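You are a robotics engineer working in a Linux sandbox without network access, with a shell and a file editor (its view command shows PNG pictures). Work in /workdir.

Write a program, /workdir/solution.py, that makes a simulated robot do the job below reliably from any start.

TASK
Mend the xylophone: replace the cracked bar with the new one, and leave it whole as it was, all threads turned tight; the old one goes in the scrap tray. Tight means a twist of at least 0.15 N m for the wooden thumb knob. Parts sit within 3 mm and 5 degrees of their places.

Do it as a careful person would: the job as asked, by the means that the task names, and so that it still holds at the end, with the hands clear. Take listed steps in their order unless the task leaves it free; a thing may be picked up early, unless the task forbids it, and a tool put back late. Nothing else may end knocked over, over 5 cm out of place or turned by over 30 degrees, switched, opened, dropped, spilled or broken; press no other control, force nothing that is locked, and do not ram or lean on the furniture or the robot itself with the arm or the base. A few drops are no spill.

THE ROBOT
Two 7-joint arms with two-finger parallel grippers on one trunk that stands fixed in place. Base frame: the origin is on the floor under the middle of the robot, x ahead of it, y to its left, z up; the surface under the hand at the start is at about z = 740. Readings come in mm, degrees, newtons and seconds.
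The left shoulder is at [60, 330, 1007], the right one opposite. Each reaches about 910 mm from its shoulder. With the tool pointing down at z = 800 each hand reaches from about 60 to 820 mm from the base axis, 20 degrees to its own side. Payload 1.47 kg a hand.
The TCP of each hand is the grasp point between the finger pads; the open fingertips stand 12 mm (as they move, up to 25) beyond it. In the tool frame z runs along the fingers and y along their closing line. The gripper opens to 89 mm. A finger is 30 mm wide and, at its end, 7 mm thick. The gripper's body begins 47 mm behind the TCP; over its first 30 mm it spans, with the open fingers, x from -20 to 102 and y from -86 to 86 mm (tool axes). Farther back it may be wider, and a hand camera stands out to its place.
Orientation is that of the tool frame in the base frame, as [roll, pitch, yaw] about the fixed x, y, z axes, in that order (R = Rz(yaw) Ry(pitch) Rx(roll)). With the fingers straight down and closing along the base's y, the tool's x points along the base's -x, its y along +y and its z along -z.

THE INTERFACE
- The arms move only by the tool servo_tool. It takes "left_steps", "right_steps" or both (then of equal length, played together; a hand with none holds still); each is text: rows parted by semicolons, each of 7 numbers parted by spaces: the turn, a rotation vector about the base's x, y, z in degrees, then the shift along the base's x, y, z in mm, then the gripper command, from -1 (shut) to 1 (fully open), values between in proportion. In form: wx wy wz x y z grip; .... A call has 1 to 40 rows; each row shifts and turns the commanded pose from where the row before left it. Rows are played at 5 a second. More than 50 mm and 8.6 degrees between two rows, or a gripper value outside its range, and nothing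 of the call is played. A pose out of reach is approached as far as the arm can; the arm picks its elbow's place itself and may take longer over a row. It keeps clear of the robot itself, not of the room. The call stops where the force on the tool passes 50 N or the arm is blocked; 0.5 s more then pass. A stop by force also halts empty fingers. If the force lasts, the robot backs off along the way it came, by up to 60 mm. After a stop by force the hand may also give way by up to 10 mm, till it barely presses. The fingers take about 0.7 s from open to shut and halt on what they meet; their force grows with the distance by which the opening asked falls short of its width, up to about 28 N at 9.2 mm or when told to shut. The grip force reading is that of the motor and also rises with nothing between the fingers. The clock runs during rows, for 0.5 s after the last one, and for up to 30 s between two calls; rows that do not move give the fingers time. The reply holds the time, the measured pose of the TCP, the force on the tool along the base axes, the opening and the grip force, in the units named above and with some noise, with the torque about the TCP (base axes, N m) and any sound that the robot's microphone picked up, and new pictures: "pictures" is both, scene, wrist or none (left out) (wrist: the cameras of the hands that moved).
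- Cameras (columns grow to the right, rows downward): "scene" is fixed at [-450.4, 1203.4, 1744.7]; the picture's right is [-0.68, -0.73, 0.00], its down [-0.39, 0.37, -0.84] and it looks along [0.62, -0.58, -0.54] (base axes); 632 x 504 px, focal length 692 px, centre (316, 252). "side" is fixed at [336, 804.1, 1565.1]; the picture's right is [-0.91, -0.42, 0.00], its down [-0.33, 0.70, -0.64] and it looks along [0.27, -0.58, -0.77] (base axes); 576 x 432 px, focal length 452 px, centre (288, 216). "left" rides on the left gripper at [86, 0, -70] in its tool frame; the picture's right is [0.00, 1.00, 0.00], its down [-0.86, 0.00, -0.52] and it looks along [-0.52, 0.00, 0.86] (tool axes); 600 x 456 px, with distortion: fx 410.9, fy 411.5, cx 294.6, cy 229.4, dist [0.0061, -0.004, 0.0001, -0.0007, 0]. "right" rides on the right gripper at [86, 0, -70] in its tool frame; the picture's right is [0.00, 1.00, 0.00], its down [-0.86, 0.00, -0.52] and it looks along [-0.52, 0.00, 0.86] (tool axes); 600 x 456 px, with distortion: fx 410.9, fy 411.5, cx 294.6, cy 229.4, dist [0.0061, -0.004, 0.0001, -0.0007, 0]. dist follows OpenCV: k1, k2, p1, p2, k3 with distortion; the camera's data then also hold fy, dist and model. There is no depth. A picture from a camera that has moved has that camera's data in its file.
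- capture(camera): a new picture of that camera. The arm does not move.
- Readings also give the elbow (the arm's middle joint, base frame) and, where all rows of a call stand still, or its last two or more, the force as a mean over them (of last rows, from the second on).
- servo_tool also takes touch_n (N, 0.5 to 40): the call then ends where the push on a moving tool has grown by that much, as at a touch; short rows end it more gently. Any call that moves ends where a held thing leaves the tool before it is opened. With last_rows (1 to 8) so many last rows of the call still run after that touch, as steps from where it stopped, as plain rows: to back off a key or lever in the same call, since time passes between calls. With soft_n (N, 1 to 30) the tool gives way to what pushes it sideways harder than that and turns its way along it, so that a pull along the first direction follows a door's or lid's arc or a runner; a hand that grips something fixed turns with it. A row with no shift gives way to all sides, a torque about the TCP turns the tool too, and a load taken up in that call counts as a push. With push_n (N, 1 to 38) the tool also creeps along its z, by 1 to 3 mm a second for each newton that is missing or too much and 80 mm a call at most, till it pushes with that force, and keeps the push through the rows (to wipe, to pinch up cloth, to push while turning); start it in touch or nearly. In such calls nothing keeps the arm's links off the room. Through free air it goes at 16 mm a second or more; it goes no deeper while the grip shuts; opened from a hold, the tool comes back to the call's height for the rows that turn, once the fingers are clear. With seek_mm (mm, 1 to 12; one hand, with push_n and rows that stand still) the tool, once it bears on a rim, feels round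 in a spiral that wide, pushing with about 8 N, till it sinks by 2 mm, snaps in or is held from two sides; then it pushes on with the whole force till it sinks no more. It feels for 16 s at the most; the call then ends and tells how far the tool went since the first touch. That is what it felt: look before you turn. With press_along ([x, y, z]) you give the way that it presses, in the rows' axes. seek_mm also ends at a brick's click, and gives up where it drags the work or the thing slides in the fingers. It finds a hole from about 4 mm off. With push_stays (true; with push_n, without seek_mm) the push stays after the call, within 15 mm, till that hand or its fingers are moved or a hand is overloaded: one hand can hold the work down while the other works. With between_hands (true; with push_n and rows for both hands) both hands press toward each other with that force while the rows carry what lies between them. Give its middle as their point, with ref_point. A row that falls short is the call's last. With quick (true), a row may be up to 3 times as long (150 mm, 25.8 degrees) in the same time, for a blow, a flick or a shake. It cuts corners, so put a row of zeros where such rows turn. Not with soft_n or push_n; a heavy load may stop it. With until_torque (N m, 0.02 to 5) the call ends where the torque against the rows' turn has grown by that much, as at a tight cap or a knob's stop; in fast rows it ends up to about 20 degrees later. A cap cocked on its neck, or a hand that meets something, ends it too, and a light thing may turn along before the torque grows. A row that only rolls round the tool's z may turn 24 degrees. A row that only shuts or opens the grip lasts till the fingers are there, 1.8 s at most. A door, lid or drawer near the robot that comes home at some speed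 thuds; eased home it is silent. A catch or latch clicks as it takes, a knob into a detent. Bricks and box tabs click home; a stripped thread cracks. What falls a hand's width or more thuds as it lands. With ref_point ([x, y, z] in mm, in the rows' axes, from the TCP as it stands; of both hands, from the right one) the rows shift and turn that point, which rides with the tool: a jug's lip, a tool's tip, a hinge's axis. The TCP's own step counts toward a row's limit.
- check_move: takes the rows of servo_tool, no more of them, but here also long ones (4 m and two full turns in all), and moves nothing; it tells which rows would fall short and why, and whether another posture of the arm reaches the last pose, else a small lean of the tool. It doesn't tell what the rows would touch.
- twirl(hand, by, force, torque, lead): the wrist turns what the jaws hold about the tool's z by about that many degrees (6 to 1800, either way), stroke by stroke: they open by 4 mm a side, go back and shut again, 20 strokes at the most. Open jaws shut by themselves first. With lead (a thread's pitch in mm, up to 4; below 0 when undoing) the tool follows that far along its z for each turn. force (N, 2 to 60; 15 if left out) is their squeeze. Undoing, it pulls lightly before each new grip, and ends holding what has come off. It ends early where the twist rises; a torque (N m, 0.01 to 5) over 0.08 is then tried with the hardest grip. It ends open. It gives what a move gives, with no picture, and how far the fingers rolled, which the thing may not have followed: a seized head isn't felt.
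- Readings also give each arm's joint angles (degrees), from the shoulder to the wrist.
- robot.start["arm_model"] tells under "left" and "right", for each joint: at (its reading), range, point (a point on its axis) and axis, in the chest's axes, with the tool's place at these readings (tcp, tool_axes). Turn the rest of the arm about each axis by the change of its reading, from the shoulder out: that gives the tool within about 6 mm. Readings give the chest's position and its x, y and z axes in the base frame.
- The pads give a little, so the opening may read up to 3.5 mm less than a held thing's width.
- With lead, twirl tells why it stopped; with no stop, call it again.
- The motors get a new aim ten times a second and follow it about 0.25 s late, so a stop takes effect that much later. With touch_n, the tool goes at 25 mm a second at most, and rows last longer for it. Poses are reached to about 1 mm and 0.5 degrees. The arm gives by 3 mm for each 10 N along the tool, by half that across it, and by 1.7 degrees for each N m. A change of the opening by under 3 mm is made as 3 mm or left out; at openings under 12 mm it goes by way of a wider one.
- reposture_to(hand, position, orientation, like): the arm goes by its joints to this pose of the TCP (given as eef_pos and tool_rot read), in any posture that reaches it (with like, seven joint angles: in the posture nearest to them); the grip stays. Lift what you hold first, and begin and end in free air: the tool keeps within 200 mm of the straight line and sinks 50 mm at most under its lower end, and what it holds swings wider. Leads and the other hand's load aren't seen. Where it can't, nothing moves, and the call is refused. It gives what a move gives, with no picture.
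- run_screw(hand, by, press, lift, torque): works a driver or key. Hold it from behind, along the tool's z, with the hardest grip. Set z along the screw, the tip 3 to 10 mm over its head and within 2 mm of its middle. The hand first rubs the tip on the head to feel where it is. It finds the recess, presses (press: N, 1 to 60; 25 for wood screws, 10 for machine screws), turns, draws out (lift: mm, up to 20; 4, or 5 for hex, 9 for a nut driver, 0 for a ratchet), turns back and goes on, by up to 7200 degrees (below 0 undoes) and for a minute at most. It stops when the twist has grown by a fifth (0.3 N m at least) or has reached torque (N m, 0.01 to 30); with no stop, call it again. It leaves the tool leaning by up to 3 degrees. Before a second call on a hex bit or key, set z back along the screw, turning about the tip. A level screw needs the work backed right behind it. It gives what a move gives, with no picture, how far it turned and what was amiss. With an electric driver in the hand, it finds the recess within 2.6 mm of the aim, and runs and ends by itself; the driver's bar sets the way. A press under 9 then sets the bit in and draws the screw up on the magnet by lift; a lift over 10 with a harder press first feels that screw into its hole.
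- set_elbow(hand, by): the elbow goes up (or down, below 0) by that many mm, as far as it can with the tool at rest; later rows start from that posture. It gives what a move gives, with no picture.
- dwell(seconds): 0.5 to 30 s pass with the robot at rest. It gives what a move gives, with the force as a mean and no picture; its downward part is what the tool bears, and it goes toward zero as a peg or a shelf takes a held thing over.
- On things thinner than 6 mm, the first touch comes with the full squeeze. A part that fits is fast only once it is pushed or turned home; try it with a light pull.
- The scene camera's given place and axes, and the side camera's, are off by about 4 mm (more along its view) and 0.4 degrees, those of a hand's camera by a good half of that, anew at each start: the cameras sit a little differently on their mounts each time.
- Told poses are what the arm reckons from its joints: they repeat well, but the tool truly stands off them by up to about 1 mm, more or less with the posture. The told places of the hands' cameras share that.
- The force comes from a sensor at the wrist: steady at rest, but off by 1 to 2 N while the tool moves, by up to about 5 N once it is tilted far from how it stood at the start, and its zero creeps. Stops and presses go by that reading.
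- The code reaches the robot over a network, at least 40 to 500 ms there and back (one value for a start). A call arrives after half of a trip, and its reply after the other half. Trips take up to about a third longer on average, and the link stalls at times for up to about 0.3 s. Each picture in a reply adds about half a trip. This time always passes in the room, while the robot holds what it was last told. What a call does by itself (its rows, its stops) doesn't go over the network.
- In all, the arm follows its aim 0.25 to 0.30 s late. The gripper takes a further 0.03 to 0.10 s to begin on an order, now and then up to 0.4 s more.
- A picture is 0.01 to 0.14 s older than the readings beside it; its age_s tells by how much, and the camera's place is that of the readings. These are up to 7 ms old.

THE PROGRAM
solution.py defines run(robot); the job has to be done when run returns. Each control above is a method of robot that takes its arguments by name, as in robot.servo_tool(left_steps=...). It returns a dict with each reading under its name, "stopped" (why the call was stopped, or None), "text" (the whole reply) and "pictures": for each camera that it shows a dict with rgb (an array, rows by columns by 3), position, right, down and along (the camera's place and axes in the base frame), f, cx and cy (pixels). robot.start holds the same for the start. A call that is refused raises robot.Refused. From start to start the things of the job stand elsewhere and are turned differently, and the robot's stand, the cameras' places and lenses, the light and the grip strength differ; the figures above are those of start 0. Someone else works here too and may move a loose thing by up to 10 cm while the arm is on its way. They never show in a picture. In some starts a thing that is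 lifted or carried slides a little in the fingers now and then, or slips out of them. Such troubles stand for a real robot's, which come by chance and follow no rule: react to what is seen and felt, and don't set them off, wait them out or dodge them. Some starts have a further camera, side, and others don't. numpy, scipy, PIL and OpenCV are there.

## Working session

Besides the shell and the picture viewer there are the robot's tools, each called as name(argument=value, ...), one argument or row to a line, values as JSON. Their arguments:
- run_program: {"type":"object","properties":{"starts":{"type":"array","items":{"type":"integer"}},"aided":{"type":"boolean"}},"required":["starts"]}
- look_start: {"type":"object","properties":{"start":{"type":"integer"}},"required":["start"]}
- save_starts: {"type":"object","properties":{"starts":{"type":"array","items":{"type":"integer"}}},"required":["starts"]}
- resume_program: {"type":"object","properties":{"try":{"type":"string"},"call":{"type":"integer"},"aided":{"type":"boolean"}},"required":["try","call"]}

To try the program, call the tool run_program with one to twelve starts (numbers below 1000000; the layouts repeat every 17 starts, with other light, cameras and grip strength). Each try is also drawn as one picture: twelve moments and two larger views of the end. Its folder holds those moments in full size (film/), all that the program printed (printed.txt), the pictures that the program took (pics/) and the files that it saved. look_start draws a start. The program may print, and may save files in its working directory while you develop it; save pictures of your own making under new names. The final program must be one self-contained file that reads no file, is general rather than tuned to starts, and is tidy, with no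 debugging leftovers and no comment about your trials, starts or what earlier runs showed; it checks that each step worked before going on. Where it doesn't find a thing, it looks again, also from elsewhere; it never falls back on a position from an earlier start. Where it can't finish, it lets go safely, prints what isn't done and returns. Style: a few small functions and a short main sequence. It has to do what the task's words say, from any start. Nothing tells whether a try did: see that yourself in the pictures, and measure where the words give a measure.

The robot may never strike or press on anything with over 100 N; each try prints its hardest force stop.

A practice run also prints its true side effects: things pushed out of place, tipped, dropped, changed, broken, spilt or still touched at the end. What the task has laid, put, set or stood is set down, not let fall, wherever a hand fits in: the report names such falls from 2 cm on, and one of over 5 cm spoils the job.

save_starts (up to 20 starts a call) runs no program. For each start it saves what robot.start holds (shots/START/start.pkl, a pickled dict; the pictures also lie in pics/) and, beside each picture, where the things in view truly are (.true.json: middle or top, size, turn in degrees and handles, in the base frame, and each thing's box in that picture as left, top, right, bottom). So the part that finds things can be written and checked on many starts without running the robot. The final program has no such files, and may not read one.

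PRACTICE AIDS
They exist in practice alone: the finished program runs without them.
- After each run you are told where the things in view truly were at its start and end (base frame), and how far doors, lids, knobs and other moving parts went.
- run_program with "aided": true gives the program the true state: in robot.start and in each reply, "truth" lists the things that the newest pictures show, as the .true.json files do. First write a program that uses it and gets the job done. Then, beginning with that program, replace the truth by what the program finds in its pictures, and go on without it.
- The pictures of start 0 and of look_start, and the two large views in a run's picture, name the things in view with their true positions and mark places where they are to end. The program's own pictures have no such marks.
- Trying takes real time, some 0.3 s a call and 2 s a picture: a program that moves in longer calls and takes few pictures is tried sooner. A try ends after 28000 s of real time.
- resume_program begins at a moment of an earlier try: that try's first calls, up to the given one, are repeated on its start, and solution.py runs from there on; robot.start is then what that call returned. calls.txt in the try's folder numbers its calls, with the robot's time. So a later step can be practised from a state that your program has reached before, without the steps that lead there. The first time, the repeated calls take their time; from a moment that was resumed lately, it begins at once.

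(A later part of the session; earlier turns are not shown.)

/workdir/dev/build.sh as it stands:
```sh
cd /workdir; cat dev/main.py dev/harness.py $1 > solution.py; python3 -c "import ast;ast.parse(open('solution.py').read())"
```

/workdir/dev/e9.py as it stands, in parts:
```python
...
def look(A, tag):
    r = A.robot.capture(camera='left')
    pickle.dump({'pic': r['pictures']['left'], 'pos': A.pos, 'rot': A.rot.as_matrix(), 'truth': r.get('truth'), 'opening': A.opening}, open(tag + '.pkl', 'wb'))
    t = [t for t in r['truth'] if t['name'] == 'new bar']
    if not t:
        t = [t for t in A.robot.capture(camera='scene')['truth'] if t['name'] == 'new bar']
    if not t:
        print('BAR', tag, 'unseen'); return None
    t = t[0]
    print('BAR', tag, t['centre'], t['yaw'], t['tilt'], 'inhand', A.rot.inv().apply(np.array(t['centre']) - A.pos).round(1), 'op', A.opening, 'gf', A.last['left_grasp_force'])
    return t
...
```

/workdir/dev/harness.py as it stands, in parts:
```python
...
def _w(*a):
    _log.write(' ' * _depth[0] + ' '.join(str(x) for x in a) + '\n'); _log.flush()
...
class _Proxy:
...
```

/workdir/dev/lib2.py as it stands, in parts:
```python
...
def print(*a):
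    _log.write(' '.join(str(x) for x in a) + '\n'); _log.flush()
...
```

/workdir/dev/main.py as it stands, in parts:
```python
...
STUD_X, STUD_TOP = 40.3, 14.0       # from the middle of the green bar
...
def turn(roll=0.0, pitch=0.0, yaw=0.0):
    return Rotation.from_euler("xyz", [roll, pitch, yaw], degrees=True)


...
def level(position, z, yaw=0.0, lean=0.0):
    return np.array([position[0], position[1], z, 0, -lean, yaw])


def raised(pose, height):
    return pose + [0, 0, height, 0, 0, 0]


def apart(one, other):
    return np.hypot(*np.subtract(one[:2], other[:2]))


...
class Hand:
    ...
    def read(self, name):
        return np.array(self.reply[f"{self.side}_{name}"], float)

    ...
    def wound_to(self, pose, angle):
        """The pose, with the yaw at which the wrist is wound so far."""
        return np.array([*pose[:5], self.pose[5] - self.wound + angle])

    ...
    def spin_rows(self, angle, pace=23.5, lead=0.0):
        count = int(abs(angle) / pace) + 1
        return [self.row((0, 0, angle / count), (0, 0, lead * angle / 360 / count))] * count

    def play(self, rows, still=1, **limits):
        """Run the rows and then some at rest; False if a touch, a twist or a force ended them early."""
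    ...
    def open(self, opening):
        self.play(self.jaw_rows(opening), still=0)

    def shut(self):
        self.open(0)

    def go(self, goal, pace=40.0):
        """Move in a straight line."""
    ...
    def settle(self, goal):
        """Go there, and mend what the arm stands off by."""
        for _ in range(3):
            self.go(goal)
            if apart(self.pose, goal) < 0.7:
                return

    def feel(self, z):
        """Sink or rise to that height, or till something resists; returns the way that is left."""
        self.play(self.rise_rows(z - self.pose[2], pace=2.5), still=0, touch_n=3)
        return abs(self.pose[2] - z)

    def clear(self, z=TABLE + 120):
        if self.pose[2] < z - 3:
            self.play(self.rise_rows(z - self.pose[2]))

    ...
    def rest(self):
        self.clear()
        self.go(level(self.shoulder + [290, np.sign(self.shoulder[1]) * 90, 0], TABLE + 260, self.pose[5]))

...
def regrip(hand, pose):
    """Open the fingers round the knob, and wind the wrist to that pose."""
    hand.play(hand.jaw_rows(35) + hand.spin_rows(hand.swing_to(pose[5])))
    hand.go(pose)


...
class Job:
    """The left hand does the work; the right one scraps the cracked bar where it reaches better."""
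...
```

run_program(
  starts=[0],
  aided=true,
)

```text
start 0: the program ran to its end; ended at 1052 s after 514 calls; force stops 0; side effects: none; picture: runs/016_start0/film.png
truly, at the start (base frame, mm): toy xylophone middle [641.0, 255.0, 765.0], turned -90.0 degrees; red bar middle [641.0, 363.0, 776.0], turned -90.0 degrees; orange bar middle [641.0, 309.0, 776.0], turned -90.0 degrees; yellow bar middle [641.0, 255.0, 776.0], turned -90.0 degrees; new bar middle [647.0, 558.0, 758.0], turned -98.0 degrees; blue bar middle [641.0, 147.0, 776.0], turned -90.0 degrees; wooden thumb knob middle [591.0, 363.0, 790.0], turned -90.0 degrees; wooden thumb knob middle [690.0, 363.0, 790.0], turned -90.0 degrees; wooden thumb knob middle [594.0, 309.0, 790.0], turned -90.0 degrees; wooden thumb knob middle [687.0, 309.0, 790.0], turned -90.0 degrees; wooden thumb knob middle [597.0, 255.0, 790.0], turned -90.0 degrees; wooden thumb knob middle [684.0, 255.0, 790.0], turned -90.0 degrees; wooden thumb knob middle [600.0, 201.0, 790.0], turned -90.0 degrees; wooden thumb knob middle [681.0, 201.0, 790.0], turned -90.0 degrees; wooden thumb knob middle [603.0, 147.0, 790.0], turned -90.0 degrees; wooden thumb knob middle [678.0, 147.0, 790.0], turned -90.0 degrees
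truly, at the end (base frame, mm): toy xylophone middle [637.0, 253.0, 765.0], turned -92.0 degrees; red bar middle [641.0, 361.0, 776.0], turned -92.0 degrees; orange bar middle [639.0, 307.0, 776.0], turned -92.0 degrees; yellow bar middle [637.0, 253.0, 776.0], turned -92.0 degrees; new bar middle [635.0, 199.0, 776.0], turned -93.0 degrees; blue bar middle [633.0, 145.0, 776.0], turned -92.0 degrees; wooden thumb knob middle [591.0, 363.0, 790.0], turned -92.0 degrees; wooden thumb knob middle [690.0, 359.0, 790.0], turned -92.0 degrees; wooden thumb knob middle [592.0, 309.0, 790.0], turned -92.0 degrees; wooden thumb knob middle [685.0, 305.0, 790.0], turned -92.0 degrees; wooden thumb knob middle [594.0, 254.0, 790.0], turned -92.0 degrees; wooden thumb knob middle [680.0, 252.0, 790.0], turned -92.0 degrees; wooden thumb knob middle [595.0, 200.0, 790.0], turned 43.0 degrees; wooden thumb knob middle [676.0, 198.0, 790.0], turned 39.0 degrees; wooden thumb knob middle [596.0, 146.0, 790.0], turned -92.0 degrees; wooden thumb knob middle [671.0, 144.0, 790.0], turned -92.0 degrees
The xylophone is mended.
```

View /workdir/runs/016_start0/film.png

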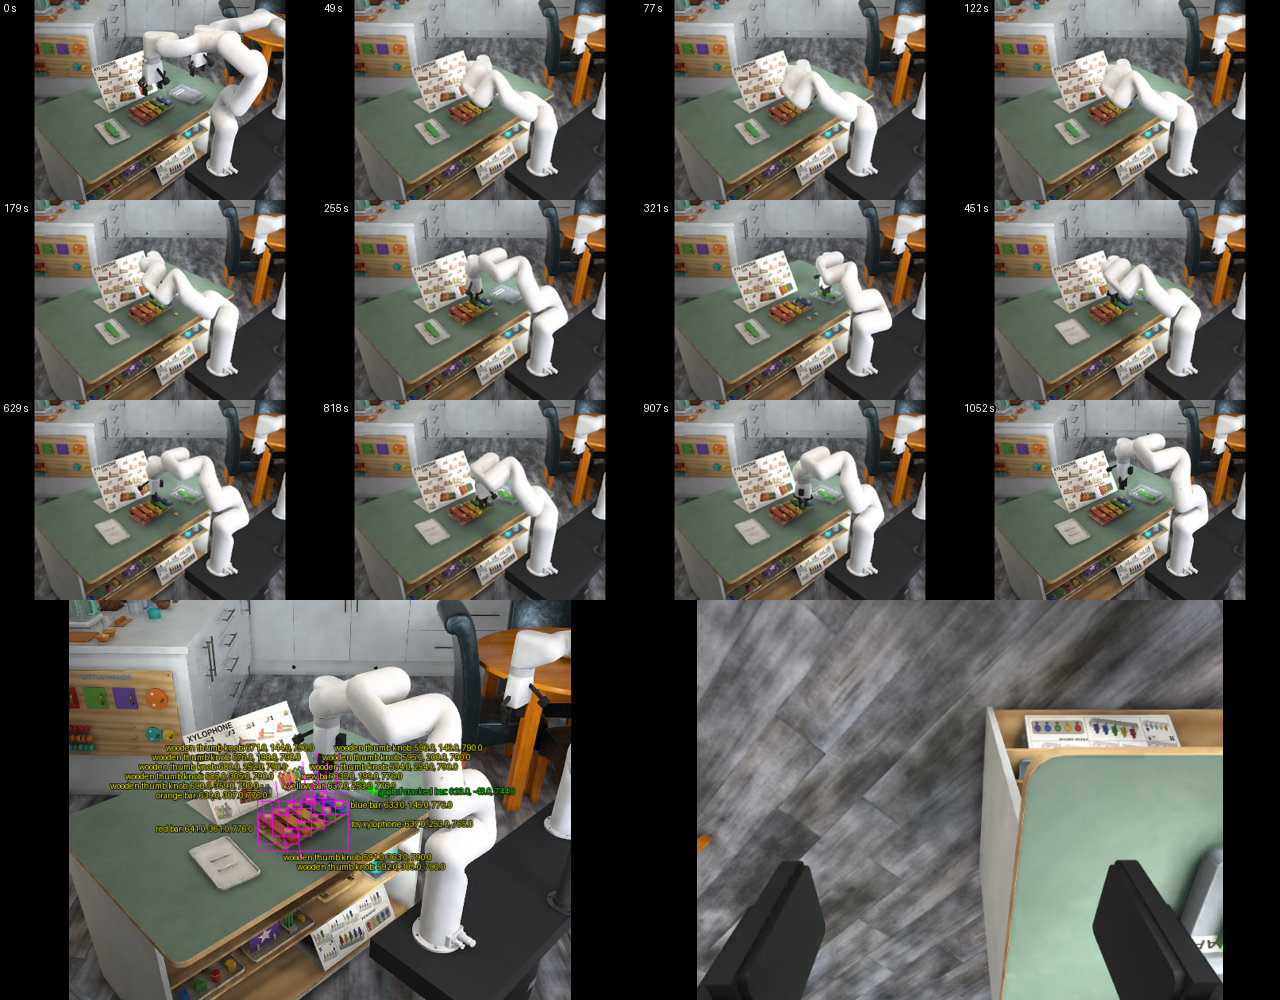

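```bash
cd /workdir; ls runs/016_start0; grep -nE "^ ?[<>] " runs/016_start0/log.txt | grep -vE "draw_near|free_spot" | cut -c1-130 | grep -E "^[0-9]+: ?<"
```

```text
calls.txt
film
film.png
log.txt
pics
printed.txt
solution.py
2: < match (pic0, xylophone) = ([632.7 202.1 776. 0. 0. 0. ], 0.63)
3: < match (pic0, xylophone) = ([632.7 192.9 776. 0. 0. 0. ], 0.26)
4: < match (pic0, xylophone) = ([632.7 211.3 776. 0. 0. 0. ], 0.66)
20: < calibrate  = None
21: < match (pic0, new bar) = ([645. 554.1 765. 0. 0. -6. ], 0.99)
22: < match (pic0, new bar) = ([732.1 197.9 765. 0. 0. -12. ], 0.05)
23: < match (pic0, new bar) = ([637.1 562. 765. 0. 0. -6. ], 0.94)
29: < find  = [646.2 558.2 756.7 0. 0.1 -8. ]
30: < match (pic0, scrap tray) = ([329.3 602.8 752. 0. 0. -90. ], 0.37)
31: < match (pic0, scrap tray) = ([626.4 -50.9 752. 0. 0. 6. ], 0.92)
32: < match (pic0, scrap tray) = ([592.5 -59.4 752. 0. 0. -84. ], 0.64)
33:< survey  = None
87: < unscrew  = True
95: < stand_knob  = None
101: < find  = [510.6 168.5 748. 0. 0. -0. ]
102:< take_off_knob  = None
157: < unscrew  = True
165: < stand_knob  = None
171: < find  = [512.5 230.7 748. 0. 0. -0. ]
172:< take_off_knob  = None
180: < find  = [639.4 200. 776. -0. 0. -0.6]
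187: < find  = [623. -48.7 754.4 0. -0. 4.6]
188: < least_lean (left, ([639.4 200. 776. -0. 0. -0.6], [623. -48.7 750. 0. -0. 4.6])) = 0
189: < least_lean (right, ([639.4 200. 776. -0. 0. -0.6], [623. -48.7 750. 0. -0. 4.6])) = 26
190: < least_lean (left, ([639.4 200. 776. -0. 0. -0.6], [623. -48.7 750. 0. -0. 4.6])) = 0
196: < find  = [637.3 199.9 778.1 0. -3.4 -0.8]
202: < grip_bar  = True
205: < lift_bar  = True
209: < lay_bar  = None
212: < least_lean (left, ([623. -48.7 750. 0. -0. 4.6], [623. -48.7 750. 0. -0. 4.6])) = 0
218: < find  = [625.8 -48.6 749.9 0. -0.4 5.4]
220:< scrap_old_bar  = None
236: < find  = [646.2 557.8 756.7 0. 0.3 -8. ]
242: < grip_bar  = True
245: < lift_bar  = True
253: < seat_bar  = True
269: < find  = [637.5 200. 778. 0. -3.7 -1.2]
270:< fit_new_bar  = None
285: < find  = [512.2 230.7 748. 0. 0. 0. ]
294: < pick_knob  = True
308: < start_thread  = True
518: < screw_down  = True
521:< put_on_knob  = None
536: < find  = [510.7 168.5 748. 0. 0. 0. ]
544: < pick_knob  = True
556: < start_thread  = True
693: < screw_down  = True
696:< put_on_knob  = None
698:< slide_back  = None
701:< withdraw  = None
```

```bash
cd /workdir && cat > dev/lg.sh <<'E'
# compact log view: lg.sh run from to
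sed -n "$2,$3p" runs/$1/log.txt | sed -E 's/ r [-0-9.]+ [-0-9.]+ / r /; s/servo ([lr])/\1/; s/STOP stopped in row ([0-9]+) \((left|right) hand\): (.{28}).*/STOP \1 \3/; s/^ +//; s/ d 0.0 0.0 / d /; s/\[\(.*//' | cut -c1-${4:-150}
E
sh dev/lg.sh 016_start0 285 375
```

```text
< find  = [512.2 230.7 748. 0. 0. 0. ]
> pick_knob (left, [512.2 230.7 748. 0. 0. 0. ]) 
#146 373.2 l 1 d 0.0 0.0 | p 512.0 231.2 847.5 r 0.2 J7 15.2 F 0.1 0.3 0.0 T 0.02 op 40.0 
#147 375.6 l 7 d 0.2 -0.5 -58.5 38.8 | p 512.3 229.8 788.5 r 39.2 J7 56.2 F 0.1 0.3 0.2 T 0.01 op 40.0 
#148 376.9 l 2 d -0.1 0.9 0.5 -0.2 | p 512.3 231.3 790.0 r 38.6 J7 55.4 F 0.1 0.2 0.2 T 0.01 op 40.0 
#149 379.9 l 10 d -23.0 0.0 | p 512.5 231.2 766.4 r 38.6 J7 56.4 F 0.2 0.2 0.3 T 0.01 op 40.0 
#150 381.4 l 1 d 0.0 0.0 | p 512.2 231.3 766.3 r 38.6 J7 56.4 F 0.1 0.2 0.5 T 0.01 op 24.8 
#151 383.7 l 6 d 0.0 90.0 | p 512.6 231.0 766.2 r 128.8 J7 140.1 F 0.2 0.5 0.2 T 0.01 op 34.9 
#152 385.1 l 1 d 0.0 0.0 | p 512.3 231.1 766.1 r 128.7 J7 140.0 F 0.0 0.3 0.3 T 0.01 op 24.8 
< pick_knob  = True
> start_thread (left, xylophone, 40.30) 
> over_stud (left, xylophone, 40.30) 
#153 386.8 l 4 d 66.9 0.0 | p 512.2 231.3 833.6 r 128.7 J7 140.4 F 0.1 0.0 0.0 T 0.01 op 24.8 
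#154 389.5 l 8 d 167.7 -31.7 -0.6 3.6 | p 679.8 199.6 832.4 r 132.3 J7 142.8 F 0.1 0.2 0.0 T 0.01 op 24.8 
#155 capture left 
< match (pic155, xylophone) = ([643. 200. 776. 0. 0. 0.], 0.22)
< fit ((pic155), (red, orange, yellow, blue)) = ([638.3 200.1 775.8 0. 0. -0.6], [-1.9 -1. -4.2 0.3 0.2 0.2], 18.58)
< over_stud  = True
#156 392.0 l 2 d -1.2 0.1 -6.6 1.2 | p 679.2 200.1 825.6 r 133.6 J7 143.7 F 0.2 0.3 0.0 T 0.01 op 24.8 
#157 393.3 l 2 d -0.6 -0.4 0.2 -0.1 | p 678.4 198.8 825.6 r 133.6 J7 143.8 F 0.2 0.1 0.1 T 0.01 op 24.8 
#158 394.6 l 2 d 0.2 0.9 0.2 -0.1 | p 678.6 199.9 826.3 r 133.6 J7 143.8 F 0.0 0.0 0.1 T 0.02 op 24.8 
#159 397.2 l 7 d -15.5 0.0 | p 678.6 199.8 814.1 r 133.5 J7 143.6 F 0.9 0.2 0.2 T -0.01 op 24.4 STOP 7 the force on the tool change
#160 401.9 l 19 d 1.7 -288.0 | p 678.3 199.8 813.0 r -154.7 J7 -120.8 F 0.0 0.0 -4.1 T 0.0 op 23.9 
< start_thread  = True
> screw_down (left, [678.6 199.7 808.8 0. -0. 0. ]) 
#161 406.7 l 14 d 0.0 264.8 | p 678.1 200.2 815.2 r 110.4 J7 122.0 F 0.1 0.2 0.2 T 0.01 op 35.1 
#162 408.1 l 2 d 0.2 -0.4 -1.2 -0.3 | p 678.4 199.7 814.2 r 109.7 J7 121.3 F 0.0 0.2 0.2 T 0.01 op 35.1 
#163 409.4 l 1 d 0.0 0.0 | p 678.5 199.8 814.3 r 109.8 J7 121.3 F 0.9 0.2 0.2 T 0.03 op 24.4 
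#164 414.3 l 14 d -0.8 -288.0 | p 678.3 200.2 813.3 r -178.4 J7 -143.9 F -2.7 1.6 3.4 T 0.03 op 24.4 
#165 418.9 l 15 d 0.0 288.5 | p 679.2 200.0 812.5 r 110.5 J7 121.4 F 0.2 0.2 0.0 T 0.01 op 35.1 
#166 420.2 l 2 d -0.9 -0.2 0.7 -0.4 | p 678.2 199.6 813.2 r 109.9 J7 120.8 F 0.1 0.1 0.2 T 0.0 op 35.1 
#167 421.8 l 1 d 0.0 0.0 | p 678.1 199.6 813.0 r 109.9 J7 120.9 F 0.8 0.2 0.3 T 0.02 op 24.8 
#168 427.1 l 14 d -0.8 -288.0 | p 678.0 199.9 812.2 r -177.9 J7 -143.6 F 2.4 0.7 0.3 T -0.01 op 24.8 
#169 431.2 l 15 d 0.0 288.0 | p 677.9 199.8 811.9 r 110.2 J7 120.5 F 0.3 0.2 0.3 T 0.01 op 35.1 
#170 432.6 l 2 d 0.4 0.0 0.5 -0.1 | p 677.9 199.9 812.6 r 110.1 J7 120.7 F 0.3 0.3 0.1 T 0.01 op 35.1 
#171 433.9 l 1 d 0.0 0.0 | p 677.9 199.9 812.7 r 110.2 J7 120.7 F 0.1 0.2 0.3 T 0.02 op 23.9 
#172 438.8 l 14 d -0.8 -288.0 | p 677.7 199.9 811.8 r -178.4 J7 -144.2 F -2.9 1.7 3.4 T 0.03 op 23.9 
#173 443.4 l 15 d 0.0 288.5 | p 678.0 199.7 811.6 r 110.8 J7 121.2 F 0.3 0.0 0.3 T 0.01 op 35.1 
#174 444.7 l 2 d 0.3 0.1 0.0 -0.7 | p 678.3 199.6 811.5 r 109.8 J7 120.2 F 0.2 0.2 0.1 T 0.0 op 35.1 
#175 446.2 l 1 d 0.0 0.0 | p 678.0 199.6 811.5 r 109.8 J7 120.2 F -1.3 0.0 0.7 T 0.01 op 24.8 
#176 451.2 l 14 d -0.8 -288.0 | p 678.0 199.7 810.5 r -178.6 J7 -144.6 F -2.8 1.9 2.8 T -0.01 op 24.8 
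#177 455.7 l 15 d 0.0 288.7 | p 678.6 200.3 809.9 r 110.6 J7 120.2 F 0.4 0.2 0.0 T 0.0 op 34.9 
#178 457.1 l 2 d -0.3 -0.5 0.9 -0.5 | p 678.5 199.6 810.8 r 109.9 J7 120.0 F 0.1 0.3 0.2 T 0.0 op 34.9 
#179 458.4 l 1 d 0.0 0.0 | p 678.4 199.5 810.7 r 109.9 J7 120.0 F -0.2 0.3 0.4 T 0.0 op 24.8 
#180 463.3 l 14 d -0.8 -288.0 | p 678.1 199.9 810.1 r -178.1 J7 -144.0 F -0.5 0.6 0.3 T -0.02 op 24.8 
#181 467.4 l 15 d 0.0 288.2 | p 678.4 199.4 809.8 r 110.3 J7 120.3 F 0.1 0.3 0.2 T -0.01 op 34.9 
#182 468.8 l 2 d -0.1 0.4 0.2 -0.2 | p 678.3 199.5 809.6 r 110.2 J7 120.2 F 0.0 0.3 0.1 T 0.0 op 34.9 
#183 470.1 l 1 d 0.0 0.0 | p 678.1 199.4 809.7 r 110.2 J7 120.2 F -0.7 0.3 0.5 T -0.01 op 24.4 
#184 482.2 l 40 d -0.6 -235.1 | p 678.2 199.8 809.4 r -125.0 J7 -94.6 F 0.5 -0.2 0.3 T -0.01 op 24.4 
#185 485.6 l 10 d -0.1 -52.9 | p 678.1 199.6 809.4 r -177.8 J7 -143.9 F 0.5 0.0 0.2 T -0.02 op 24.4 
#186 490.4 l 15 d 0.0 287.9 | p 677.8 200.1 810.2 r 110.0 J7 119.7 F 0.1 0.2 0.3 T 0.0 op 35.1 
#187 491.8 l 2 d 0.5 -0.3 -1.0 0.1 | p 678.5 199.7 808.7 r 110.0 J7 119.9 F 0.1 0.3 0.4 T 0.0 op 35.1 
#188 493.4 l 1 d 0.0 0.0 | p 678.4 199.6 808.9 r 109.9 J7 119.9 F -0.6 0.1 0.6 T 0.0 op 24.8 
#189 500.7 l 40 d -0.6 -235.1 | p 678.4 199.7 808.5 r -35.5 J7 -12.8 F 0.2 0.4 0.2 T -0.04 op 24.8 STOP 26 the torque grew by the amoun
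> tighten (left, 0.00) 
#190 502.3 l 3 d 0.0 -3.0 | p 678.4 199.7 808.5 r -38.5 J7 -15.6 F 0.0 0.1 0.3 T 0.0 op 24.8 
#191 503.8 l 3 d 0.0 -3.0 | p 678.4 199.7 808.5 r -41.5 J7 -18.4 F 0.0 0.1 0.4 T 0.07 op 24.8 
#192 505.4 l 3 d 0.0 -3.0 | p 678.3 199.7 808.4 r -44.5 J7 -21.1 F 0.3 0.4 0.3 T 0.02 op 24.4 
#193 506.9 l 3 d 0.0 -3.0 | p 678.3 199.7 808.4 r -47.6 J7 -24.0 F -0.2 0.5 0.4 T 0.01 op 23.9 
#194 508.5 l 3 d 0.0 -3.0 | p 678.3 199.8 808.4 r -50.2 J7 -26.4 F 0.0 0.2 0.2 T 0.07 op 23.9 
#195 510.0 l 3 d 0.0 -3.0 | p 678.2 199.9 808.4 r -53.3 J7 -29.3 F -1.2 0.5 1.1 T 0.07 op 23.9 
#196 511.6 l 3 d 0.0 -3.0 | p 678.2 199.9 808.4 r -56.3 J7 -31.9 F -0.1 0.4 0.4 T 0.17 op 24.4 
#197 513.1 l 3 d 0.0 -3.0 | p 678.2 199.9 808.4 r -59.1 J7 -34.5 F 0.7 0.4 0.4 T 0.2 op 24.4 
#198 514.5 dwell l 1 d 0.0 0.0 | p 678.2 200.0 808.4 r -59.2 J7 -34.7 F -0.1 0.3 0.3 T 0.08 op 24.4 
#199 516.0 dwell l 1 d 0.0 0.0 | p 678.2 200.0 808.4 r -59.2 J7 -34.7 F -0.6 0.7 1.3 T 0.04 op 24.4 
#200 517.4 dwell l 1 d 0.0 0.0 | p 678.2 200.0 808.4 r -59.3 J7 -34.7 F 0.8 0.0 0.4 T 0.07 op 24.4 
#201 518.9 l 3 d 0.0 -3.0 | p 678.2 200.0 808.4 r -62.0 J7 -37.3 F -0.8 0.5 1.6 T 0.13 op 24.4 
#202 520.4 l 3 d 0.0 -3.0 | p 678.1 200.2 808.4 r -65.1 J7 -40.2 F -1.8 1.0 0.5 T 0.26 op 24.4 
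#203 521.8 dwell l 1 d 0.0 0.0 | p 678.2 200.2 808.4 r -65.2 J7 -40.3 F -1.7 1.4 0.3 T 0.18 op 24.4 
#204 523.2 dwell l 1 d 0.0 0.0 | p 678.2 200.2 808.4 r -65.3 J7 -40.3 F -2.7 2.1 1.2 T 0.13 op 24.4 
#205 524.7 dwell l 1 d 0.0 0.0 | p 678.2 200.1 808.4 r -65.3 J7 -40.4 F -2.6 1.8 0.9 T 0.14 op 24.4 
#206 526.2 l 3 d 0.0 -3.0 | p 678.2 200.1 808.3 r -67.8 J7 -42.7 F -0.3 0.4 0.3 T 0.32 op 24.4 
#207 527.6 dwell l 1 d 0.0 0.0 | p 678.2 200.1 808.3 r -68.0 J7 -42.8 F -0.1 0.1 0.4 T 0.17 op 24.4 
#208 529.0 dwell l 1 d 0.0 0.0 | p 678.2 200.1 808.3 r -68.1 J7 -42.9 F 0.9 -0.3 0.3 T 0.18 op 24.4 
#209 530.4 dwell l 1 d 0.0 0.0 | p 678.2 200.1 808.3 r -68.1 J7 -42.9 F 0.5 -0.3 0.4 T 0.11 op 24.4 
#210 532.0 l 3 d 0.0 -3.0 | p 678.2 200.2 808.3 r -71.0 J7 -45.7 F -0.1 0.2 0.4 T 0.17 op 24.8 
#211 533.5 l 3 d 0.0 -3.0 | p 678.4 199.7 808.3 r -74.0 J7 -48.4 F -0.5 -0.1 0.7 T 0.18 op 24.8 
#212 534.9 dwell l 1 d 0.0 0.0 | p 678.3 199.7 808.3 r -74.2 J7 -48.5 F -0.5 -0.6 0.8 T 0.05 op 24.8 
#213 536.4 dwell l 1 d 0.0 0.0 | p 678.3 199.7 808.3 r -74.2 J7 -48.6 F 0.4 -0.9 0.4 T 0.13 op 24.8 
#214 537.8 dwell l 1 d 0.0 0.0 | p 678.3 199.7 808.3 r -74.2 J7 -48.6 F -0.8 -0.6 0.9 T 0.04 op 24.8 
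#215 539.3 l 3 d 0.0 -3.0 | p 678.3 200.0 808.3 r -76.9 J7 -51.1 F -0.7 0.7 0.1 T 0.19 op 24.8 
#216 540.7 dwell l 1 d 0.0 0.0 | p 678.3 200.0 808.3 r -77.0 J7 -51.2 F -1.1 2.0 1.2 T 0.11 op 24.8 
#217 542.2 dwell l 1 d 0.0 0.0 | p 678.3 200.0 808.3 r -77.1 J7 -51.2 F -1.1 2.1 0.9 T 0.04 op 24.8 
#218 543.6 dwell l 1 d 0.0 0.0 | p 678.3 200.0 808.3 r -77.1 J7 -51.3 F -1.5 2.2 1.2 T 0.05 op 24.8 
#219 545.2 l 3 d 0.0 -3.0 | p 678.3 199.8 808.2 r -80.1 J7 -54.1 F -0.1 0.8 0.4 T 0.22 op 24.8 
#220 546.6 dwell l 1 d 0.0 0.0 | p 678.3 199.8 808.2 r -80.2 J7 -54.2 F 0.6 -0.1 0.4 T 0.15 op 24.8 
#221 548.0 dwell l 1 d 0.0 0.0 | p 678.3 199.8 808.2 r -80.2 J7 -54.2 F -1.2 0.7 1.1 T 0.04 op 24.8 
#222 549.4 dwell l 1 d 0.0 0.0 | p 678.2 199.8 808.2 r -80.3 J7 -54.2 F 0.1 0.2 0.3 T 0.1 op 24.8 
#223 551.0 l 3 d 0.0 -3.0 | p 678.2 200.0 808.2 r -83.0 J7 -56.7 F -1.1 0.9 1.3 T 0.22 op 24.8 
#224 552.4 dwell l 1 d 0.0 0.0 | p 678.2 200.0 808.2 r -83.2 J7 -57.0 F -0.5 0.4 0.7 T 0.16 op 24.8 
#225 553.8 dwell l 1 d 0.0 0.0 | p 678.2 200.0 808.2 r -83.3 J7 -57.1 F -0.1 0.3 0.6 T 0.07 op 24.8 
```

```bash
cd /workdir && cat > dev/tq.py <<'E'
import sys,re
# print tighten phases compactly: yaw:torque readings
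L=open(f'runs/{sys.argv[1]}/log.txt').read().split('\n'); on=False; out=''
for l in L:
    if '> tighten' in l: on=True; out=l.strip()+' '; last=None
    elif '< tighten' in l: on=False; print(out,'\n',l.strip())
    elif on and '#' in l and ' T ' in l:
        y=float(re.search(r' r \S+ \S+ (\S+)',l).group(1)); t=re.search(r' T (\S+)',l).group(1)
        out+= (' | %.0f: '%y if 'servo' in l else ' ')+t.replace('0.','.')
E
python3 dev/tq.py 016_start0; grep -n "until_torque\|torque grew" runs/016_start0/log.txt | cut -c1-50,130-300; head -c 1500 runs/016_start0/pics/000_left.json | head -5; ls runs/016_start0/pics | wc -l; cat shots/0/pics/000_right.true.json | python3 -c "import json,sys; d=json.load(sys.stdin); print(d if isinstance(d,dict) and len(str(d))<500 else [x for x in (d if isinstance(d,list) else list(d.values())[0])][-1])"
```

```text
> tighten (left, 0.00)  | -38: .0 | -42: .07 | -44: .02 | -48: .01 | -50: .07 | -53: .07 | -56: .17 | -59: .2 .08 .04 .07 | -62: .13 | -65: .26 .18 .13 .14 | -68: .32 .17 .18 .11 | -71: .17 | -74: .18 .05 .13 .04 | -77: .19 .11 .04 .05 | -80: .22 .15 .04 .1 | -83: .22 .16 .07 .1 | -86: .16 | -89: .13 | -92: .13 | -95: .15 | -98: .13 | -101: .05 | -104: .07 | -107: .07 | -110: .05 | -113: .12 | -116: .16 | -119: .2 .08 .1 .05 
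 < tighten  = False
> tighten (left, 0.01)  | 107: .27 .11 .11 .06 | 104: .2 .11 .1 .08 | 101: .22 .18 .09 .09 | 98: .17 | 95: .19 .1 .07 .12 | 92: .18 | 89: .16 | 86: .11 | 83: .11 | 80: .06 | 77: .04 | 74: .08 | 71: .08 | 68: .08 | 65: .1 | 62: .16 | 59: .2 .13 .17 .1 | 56: .23 .23 .11 .19 | 53: .31 .22 .08 .06 | 50: .21 .11 .11 .13 | 47: .19 .13 .13 .08 | 44: .1 | 41: .14 | 38: .08 | 35: .0 | 32: -.02 | 28: .0 | 26: .03 
 < tighten  = False
> tighten (left, 0.01)  | 107: .22 .14 .11 .1 | 104: .18 | 101: .18 | 98: .25 .13 .08 .02 | 95: .22 .08 .06 .12 | 92: .23 .13 .07 .08 | 89: .18 | 86: .09 | 83: .1 | 80: .11 | 77: .07 | 74: .11 | 71: .07 | 68: .09 | 65: .08 | 62: .1 | 59: .21 .1 .04 .04 | 56: .28 .18 .08 .07 | 53: .21 .18 .16 .1 | 50: .22 .17 .28 .17 | 47: .23 .15 .08 .08 | 44: .21 .08 .02 .09 | 41: .17 | 38: .15 | 35: .09 | 32: .08 | 29: -.04 | 26: -.05 
 < tighten  = True
> tighten (left, 0.00)  | -35: -.04 | -38: .15 | -41: .09 | -44: -.04 | -47: .0 | -50: .06 | -53: .03 | -56: .1 | -59: .13 | -62: .21 .14 .04 .12 | -65: .14 | -68: .21 .12 .19 .07 | -71: .26 .16 .06 .09 | -74: .25 .16 .13 .12 | -77: .22 .12 .09 .12 | -80: .17 | -83: .19 .15 .05 .08 | -86: .21 .16 .08 .06 | -89: .13 | -92: .12 | -95: .12 | -98: .05 | -101: .12 | -104: .08 | -107: .13 | -110: .08 | -113: .15 | -116: .12 
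 < tighten  = False
> tighten (left, 0.01)  | 107: .18 | 104: .18 | 100: .16 | 98: .15 | 94: .08 | 92: .17 | 88: .14 | 85: .18 | 82: .04 | 79: .07 | 76: .05 | 73: .06 | 70: .09 | 67: .08 | 65: .1 | 62: .23 .13 .09 .04 | 59: .19 .11 .18 .15 | 56: .22 .27 .1 .19 | 52: .29 .16 .11 .09 | 49: .21 .15 .13 .08 | 46: .21 .05 .07 .06 | 43: .21 .15 .05 .11 | 40: .06 | 37: .08 | 34: .09 | 31: .01 | 28: .01 | 25: .09 
 < tighten  = True
338:  #189 500.7 servo l 40 d 0.0 0.0 -0.6 -235.1 8 STOP stopped in row 26 (left hand): the torque grew by the amount asked; the commanded pose is now the measured one
396:  #245 585.4 servo l 40 d 0.0 0.0 -0.6 -235.1  STOP stopped in row 2 (left hand): the torque grew by the amount asked; the commanded pose is now the measured one
457:  #304 674.7 servo l 40 d 0.0 0.0 -0.6 -235.1 4 STOP stopped in row 2 (left hand): the torque grew by the amount asked; the commanded pose is now the measured one
586:  #409 892.9 servo l 40 d 0.0 0.0 -0.6 -235.1  STOP stopped in row 25 (left hand): the torque grew by the amount asked; the commanded pose is now the measured one
641:  #462 973.6 servo l 40 d 0.0 0.0 -0.6 -235.1 8 STOP stopped in row 2 (left hand): the torque grew by the amount asked; the commanded pose is now the measured one
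{"position": [330.2, 442.7, 1147.5], "right": [-0.0007, 1.0, 0.0005], "down": [0.856, 0.0003, 0.5169], "along": [0.5169, 0.0008, -0.856], "f": 410.9, "cx": 294.6, "cy": 229.4, "fy": 411.5, "dist": [0.0061, -0.004, 0.0001, -0.0007, 0], "model": "radial", "age_s": 0.023}64Traceback (most recent call last):
  File "<string>", line 1, in <module>
    import json,sys; d=json.load(sys.stdin); print(d if isinstance(d,dict) and len(str(d))<500 else [x for x in (d if isinstance(d,list) else list(d.values())[0])][-1])
                                                                                                                 ^^^^^^^^^^^^^^^^^^^^^^^^^^^^^^^^^^^^^^^^^^^^^^^^
TypeError: 'float' object is not iterable
```

```bash
cd /workdir && grep -l "twirl" runs/*/solution.py; grep -h "twirl" runs/*/calls.txt | cut -c1-200 | head -20; for r in 008_start0 009_start0 011_start0 012_start0; do echo == $r; wc -l runs/$r/printed.txt runs/$r/calls.txt | head -2; ls runs/$r | tr '\n' ' '; done
```

```text
runs/003_start0/solution.py
runs/004_start0/solution.py
23 71.4 s twirl
26 91.8 s twirl
29 112.7 s twirl
32 133.5 s twirl
35 154.1 s twirl
38 174.9 s twirl
23 71.4 s twirl
26 91.8 s twirl
29 112.7 s twirl
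32 133.5 s twirl
35 154.1 s twirl
38 174.9 s twirl
41 250.1 s twirl
44 281.9 s twirl
== 008_start0
   0 runs/008_start0/printed.txt
 207 runs/008_start0/calls.txt
calls.txt film film.png log.txt pics printed.txt solution.py == 009_start0
   0 runs/009_start0/printed.txt
  67 runs/009_start0/calls.txt
calls.txt film film.png log.txt pics printed.txt solution.py == 011_start0
   0 runs/011_start0/printed.txt
 201 runs/011_start0/calls.txt
calls.txt film film.png log.txt pics printed.txt solution.py == 012_start0
   0 runs/012_start0/printed.txt
  49 runs/012_start0/calls.txt
calls.txt film film.png log.txt pics printed.txt solution.py 
```

```bash
cd /workdir && sed -n '/^def run/,$p' runs/009_start0/solution.py | head -50; cut -c1-170 runs/009_start0/log.txt | tail -42; grep -n -i "twirl\|roll" runs/004_start0/printed.txt runs/004_start0/log.txt 2>/dev/null | cut -c1-330 | tail -5
```

```text
def run(robot):
    L = Arm(robot, 'left'); R = Arm(robot, 'right')
    R.go([350, -400, 1000])
    L.spin(-180, per=8); L.go([603.4, 147, 900], -18); L.jaw(35)
    for p in ([603.4, 147], [600.3, 201]):
        sync(L); L.go([*p, 840], -18); sync(L); L.go([*p, 809.5]); L.jaw(0); yawof(robot, p)
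        for i in range(9):
            L.spin(-2, hold=2, tag='cw')
            if i % 2 or abs(L.torque[2]) > 0.25: yawof(robot, p)
            if abs(L.torque[2]) > 0.25: break
        for i in range(10):
            L.spin(3, hold=2, tag='ccw')
            if i % 2: yawof(robot, p)
        L.jaw(35); L.up(30)
ccw 40.7 pos [603.3 147.1 809.6] err [-0.1  0.1  0.1] rot [180.0, 0.0, -6.9] F [-0.3  0.  -0.1] T [ 0.1  -0.01 -0.04] op 23.9  
ccw 42.3 pos [603.3 147.1 809.6] err [-0.1  0.1  0.1] rot [179.9, 0.0, -4.1] F [-0.1  0.2  0. ] T [-0.1  -0.03  0.02] op 24.4  
   KNOB [-90.0, -76.0]
ccw 44.4 pos [603.3 147.1 809.6] err [-0.1  0.1  0.1] rot [179.9, 0.0, -1.2] F [ 0.   0.5 -0.1] T [-0.11 -0.01  0.  ] op 24.4  
ccw 46.0 pos [603.3 147.  809.6] err [-0.1  0.   0.1] rot [179.9, 0.1, 2.1] F [-0.1  0.  -0.1] T [-0.01 -0.03  0.  ] op 24.4  
   KNOB [-90.0, -70.0]
jaw 47.9 pos [603.3 147.  809.6] err [-0.1  0.   0.1] rot [179.9, 0.1, 2.1] F [ 0.   0.1 -0.1] T [-0.03 -0.01  0.  ] op 35.1  
 49.3 pos [603.6 147.3 840.1] err [0.2 0.3 0.6] rot [179.8, 0.0, 2.1] F [ 0.1  0.2 -0.2] T [-0.04  0.    0.  ] op 35.1  
 51.2 pos [600.1 200.9 840.1] err [-0.2 -0.1  0.1] rot [-179.9, 0.1, -18.1] F [ 0.1  0.  -0.1] T [-0.02  0.01  0.  ] op 35.1  
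 52.5 pos [600.5 200.6 809.3] err [ 0.2 -0.4 -0.2] rot [-179.9, 0.2, -18.1] F [ 0.1  0.2 -0.1] T [-0.02  0.    0.  ] op 35.1  
jaw 54.0 pos [600.4 200.8 809.3] err [ 0.1 -0.2 -0.2] rot [-179.9, 0.2, -18.1] F [0.5 0.7 0.1] T [ 0.09  0.04 -0.01] op 24.4  
   KNOB [-90.0, -90.0]
cw 56.2 pos [600.3 200.9 809.3] err [ 0.  -0.1 -0.2] rot [-179.8, 0.2, -19.7] F [ 0.8  0.5 -0.3] T [-0.04  0.01  0.13] op 24.4  
cw 57.7 pos [600.3 200.9 809.3] err [ 0.  -0.1 -0.2] rot [-179.8, 0.2, -21.9] F [-0.2  0.4 -0.2] T [-0.01 -0.08  0.08] op 24.4  
   KNOB [-90.0, -92.0]
cw 59.9 pos [600.3 200.9 809.3] err [ 0.  -0.1 -0.2] rot [-179.8, 0.2, -23.7] F [ 0.1  0.1 -0.1] T [-0.03  0.03  0.17] op 24.4  
cw 61.5 pos [600.4 200.9 809.3] err [ 0.1 -0.1 -0.2] rot [-179.8, 0.2, -25.8] F [ 0.   0.3 -0.2] T [-0.12  0.07  0.22] op 24.4  
   KNOB [-90.0, -95.0]
cw 63.6 pos [600.3 200.9 809.3] err [ 0.  -0.1 -0.2] rot [-179.8, 0.2, -27.6] F [-0.4  0.4  0.2] T [-0.06  0.01  0.15] op 24.4  
cw 65.2 pos [600.3 201.  809.3] err [ 0.   0.  -0.2] rot [-179.8, 0.2, -29.8] F [ 0.1  0.2 -0.1] T [-0.15  0.11  0.24] op 24.4  
   KNOB [-90.0, -98.0]
cw 67.3 pos [600.3 201.  809.3] err [ 0.   0.  -0.2] rot [-179.8, 0.2, -31.6] F [-0.3  0.2  0. ] T [-0.03 -0.03  0.22] op 24.4  
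cw 68.9 pos [600.3 201.1 809.3] err [ 0.   0.1 -0.2] rot [-179.8, 0.2, -33.9] F [0.2 0.3 0. ] T [-0.09  0.07  0.11] op 24.8  
   KNOB [-90.0, -98.0]
cw 71.1 pos [600.3 201.1 809.2] err [ 0.   0.1 -0.3] rot [-179.8, 0.2, -35.7] F [ 0.7  0.  -0.2] T [-0.02 -0.06  0.22] op 24.8  
ccw 72.6 pos [600.4 201.  809.2] err [ 0.1  0.  -0.3] rot [-179.8, 0.2, -33.4] F [0.  0.5 0.2] T [-0.06  0.   -0.11] op 24.8  
ccw 74.1 pos [600.4 200.9 809.2] err [ 0.1 -0.1 -0.3] rot [-179.8, 0.2, -30.1] F [ 0.   0.2 -0.2] T [-0.09  0.03 -0.07] op 24.4  
   KNOB [-90.0, -98.0]
ccw 76.3 pos [600.4 200.9 809.2] err [ 0.1 -0.1 -0.3] rot [-179.9, 0.2, -27.5] F [ 0.5  0.1 -0.2] T [-0.06  0.01 -0.14] op 24.4  
ccw 77.8 pos [600.4 200.9 809.1] err [ 0.1 -0.1 -0.4] rot [-179.9, 0.2, -24.6] F [-0.3  0.4 -0.1] T [ 0.06 -0.03 -0.15] op 23.9  
   KNOB [-90.0, -98.0]
ccw 80.0 pos [600.4 200.9 809.1] err [ 0.1 -0.1 -0.4] rot [-179.9, 0.2, -21.4] F [ 0.3  0.3 -0.2] T [-0.12 -0.04 -0.16] op 23.9  
ccw 81.5 pos [600.4 200.8 809.1] err [ 0.1 -0.2 -0.4] rot [-179.9, 0.2, -18.3] F [ 0.2  0.  -0.3] T [ 0.07  0.05 -0.07] op 23.9  
   KNOB [-90.0, -93.0]
ccw 83.7 pos [600.4 200.8 809.1] err [ 0.1 -0.2 -0.4] rot [-179.9, 0.2, -15.3] F [-0.3  0.3  0.2] T [-0.18  0.03 -0.14] op 23.9  
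ccw 85.2 pos [600.4 200.8 809.1] err [ 0.1 -0.2 -0.4] rot [-179.9, 0.2, -12.3] F [ 0.  -0.1 -0.2] T [ 0.04  0.04 -0.1 ] op 23.9  
   KNOB [-90.0, -87.0]
ccw 87.3 pos [600.4 200.8 809.1] err [ 0.1 -0.2 -0.4] rot [-179.9, 0.2, -9.2] F [-0.6  0.7  0.2] T [-0.07 -0.01  0.01] op 23.9  
ccw 88.9 pos [600.4 200.8 809.1] err [ 0.1 -0.2 -0.4] rot [-179.9, 0.2, -5.9] F [ 0.2 -0.1 -0.2] T [-0.09  0.03 -0.02] op 23.9  
   KNOB [-90.0, -80.0]
jaw 90.8 pos [600.5 200.8 809.1] err [ 0.2 -0.2 -0.4] rot [180.0, 0.2, -5.9] F [ 0.1  0.3 -0.2] T [-0.04  0.01  0.  ] op 35.1  
 92.2 pos [600.  200.7 839.4] err [-0.3 -0.3 -0.1] rot [180.0, 0.2, -5.9] F [ 0.1  0.3 -0.4] T [-0.04  0.01 -0.01] op 35.1  
runs/004_start0/printed.txt:1:twirl left t 250.1 pos [598.6 200.1 815.1] rot [-179.8, 0.4, 179.1] F [0.  0.2 0. ] T [-0.03  0.    0.  ] open 37.9 gf 0.2 J [-107.3, -68.0, 98.5, 102.7, 70.3, 77.3, 153.0] stop None {'fingers rolled': -900.0, 'strokes': 6}
runs/004_start0/printed.txt:3:fingers rolled: -900.0
runs/004_start0/printed.txt:6:twirl left t 281.9 pos [598.6 200.1 821.4] rot [179.8, 0.3, 179.1] F [-0.1  0.  -0.1] T [ 0.   -0.01  0.01] open 24.8 gf 28.2 J [-107.1, -67.8, 97.9, 102.4, 69.5, 77.8, 153.3] stop it has come off its thread and is still held {'fingers rolled': -360.0, 'strokes': 3}
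runs/004_start0/printed.txt:8:fingers rolled: -360.0
```

```bash
cd /workdir && cat > dev/e_tight.py <<'E'

def run(robot):
    robot = _Proxy(robot); job = Job(robot); h = job.left
    job.right.rest()
    def truth():
        T = robot.capture(camera='scene')['truth']
        x = [t for t in T if 'xylo' in t['name']][0]
        g = np.array(x['centre'], float) + turn(yaw=x['yaw'] + 90).apply([-STUD_X, -54, 0])
        k = min((t for t in T if 'knob' in t['name']), key=lambda t: apart(t['centre'], g))
        return k, x
    def rep(tag):
        k, x = truth(); _w('RESULT', tag, 'knob-xylo yaw', k['yaw'] - x['yaw'], 'xylo', x['centre'], x['yaw'], 'knob', k['centre'], 'gf', h.read('grasp_force'), 't', h.reply['time']); return k
    def tw(**k):
        h.reply = robot.twirl(hand='left', **k); _w('RESULT twirl', k, h.reply['stopped'], '|', ' '.join(l for l in h.reply['text'].split('\n') if not l.startswith(('left_', 'right_', 'chest', 'time')))[:300]); h.jaws = h.read('opening') / 44.5 - 1
    k = rep('start')
    grip = h.wound_to(level(k['centre'], 809), 0)
    h.open(35); h.go(raised(grip, 150)); h.settle(raised(grip, 28)); h.feel(809)
    def loosen():
        k, _ = truth()
        regrip(h, h.wound_to(level(k['centre'], 809), -30)); h.shut(); h.play(h.spin_rows(108)); rep('loosened'); h.open(35)
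    loosen(); tw(by=200, torque=0.2, lead=1); rep('twirl .2')
    loosen(); tw(by=200, torque=0.3, lead=1); rep('twirl .3')
    loosen(); h.shut(); h.play(h.spin_rows(-200, 23.5), until_torque=0.1); rep('fast .1'); h.play(h.spin_rows(-54, 3)); rep('+54 slow'); h.open(35); rep('open')
    loosen(); h.shut(); h.play(h.spin_rows(-200, 6), until_torque=0.18); rep('slow .18'); h.play(h.spin_rows(-54, 6)); rep('+54 mid'); h.open(35); rep('open')
    h.shut(); ok = h.play(h.spin_rows(-54, 3), until_torque=0.2); rep('check .2 %s' % ok); h.open(35)
    h.clear()
E
sh dev/build.sh dev/e_tight.py
```

```text
(no output)
```

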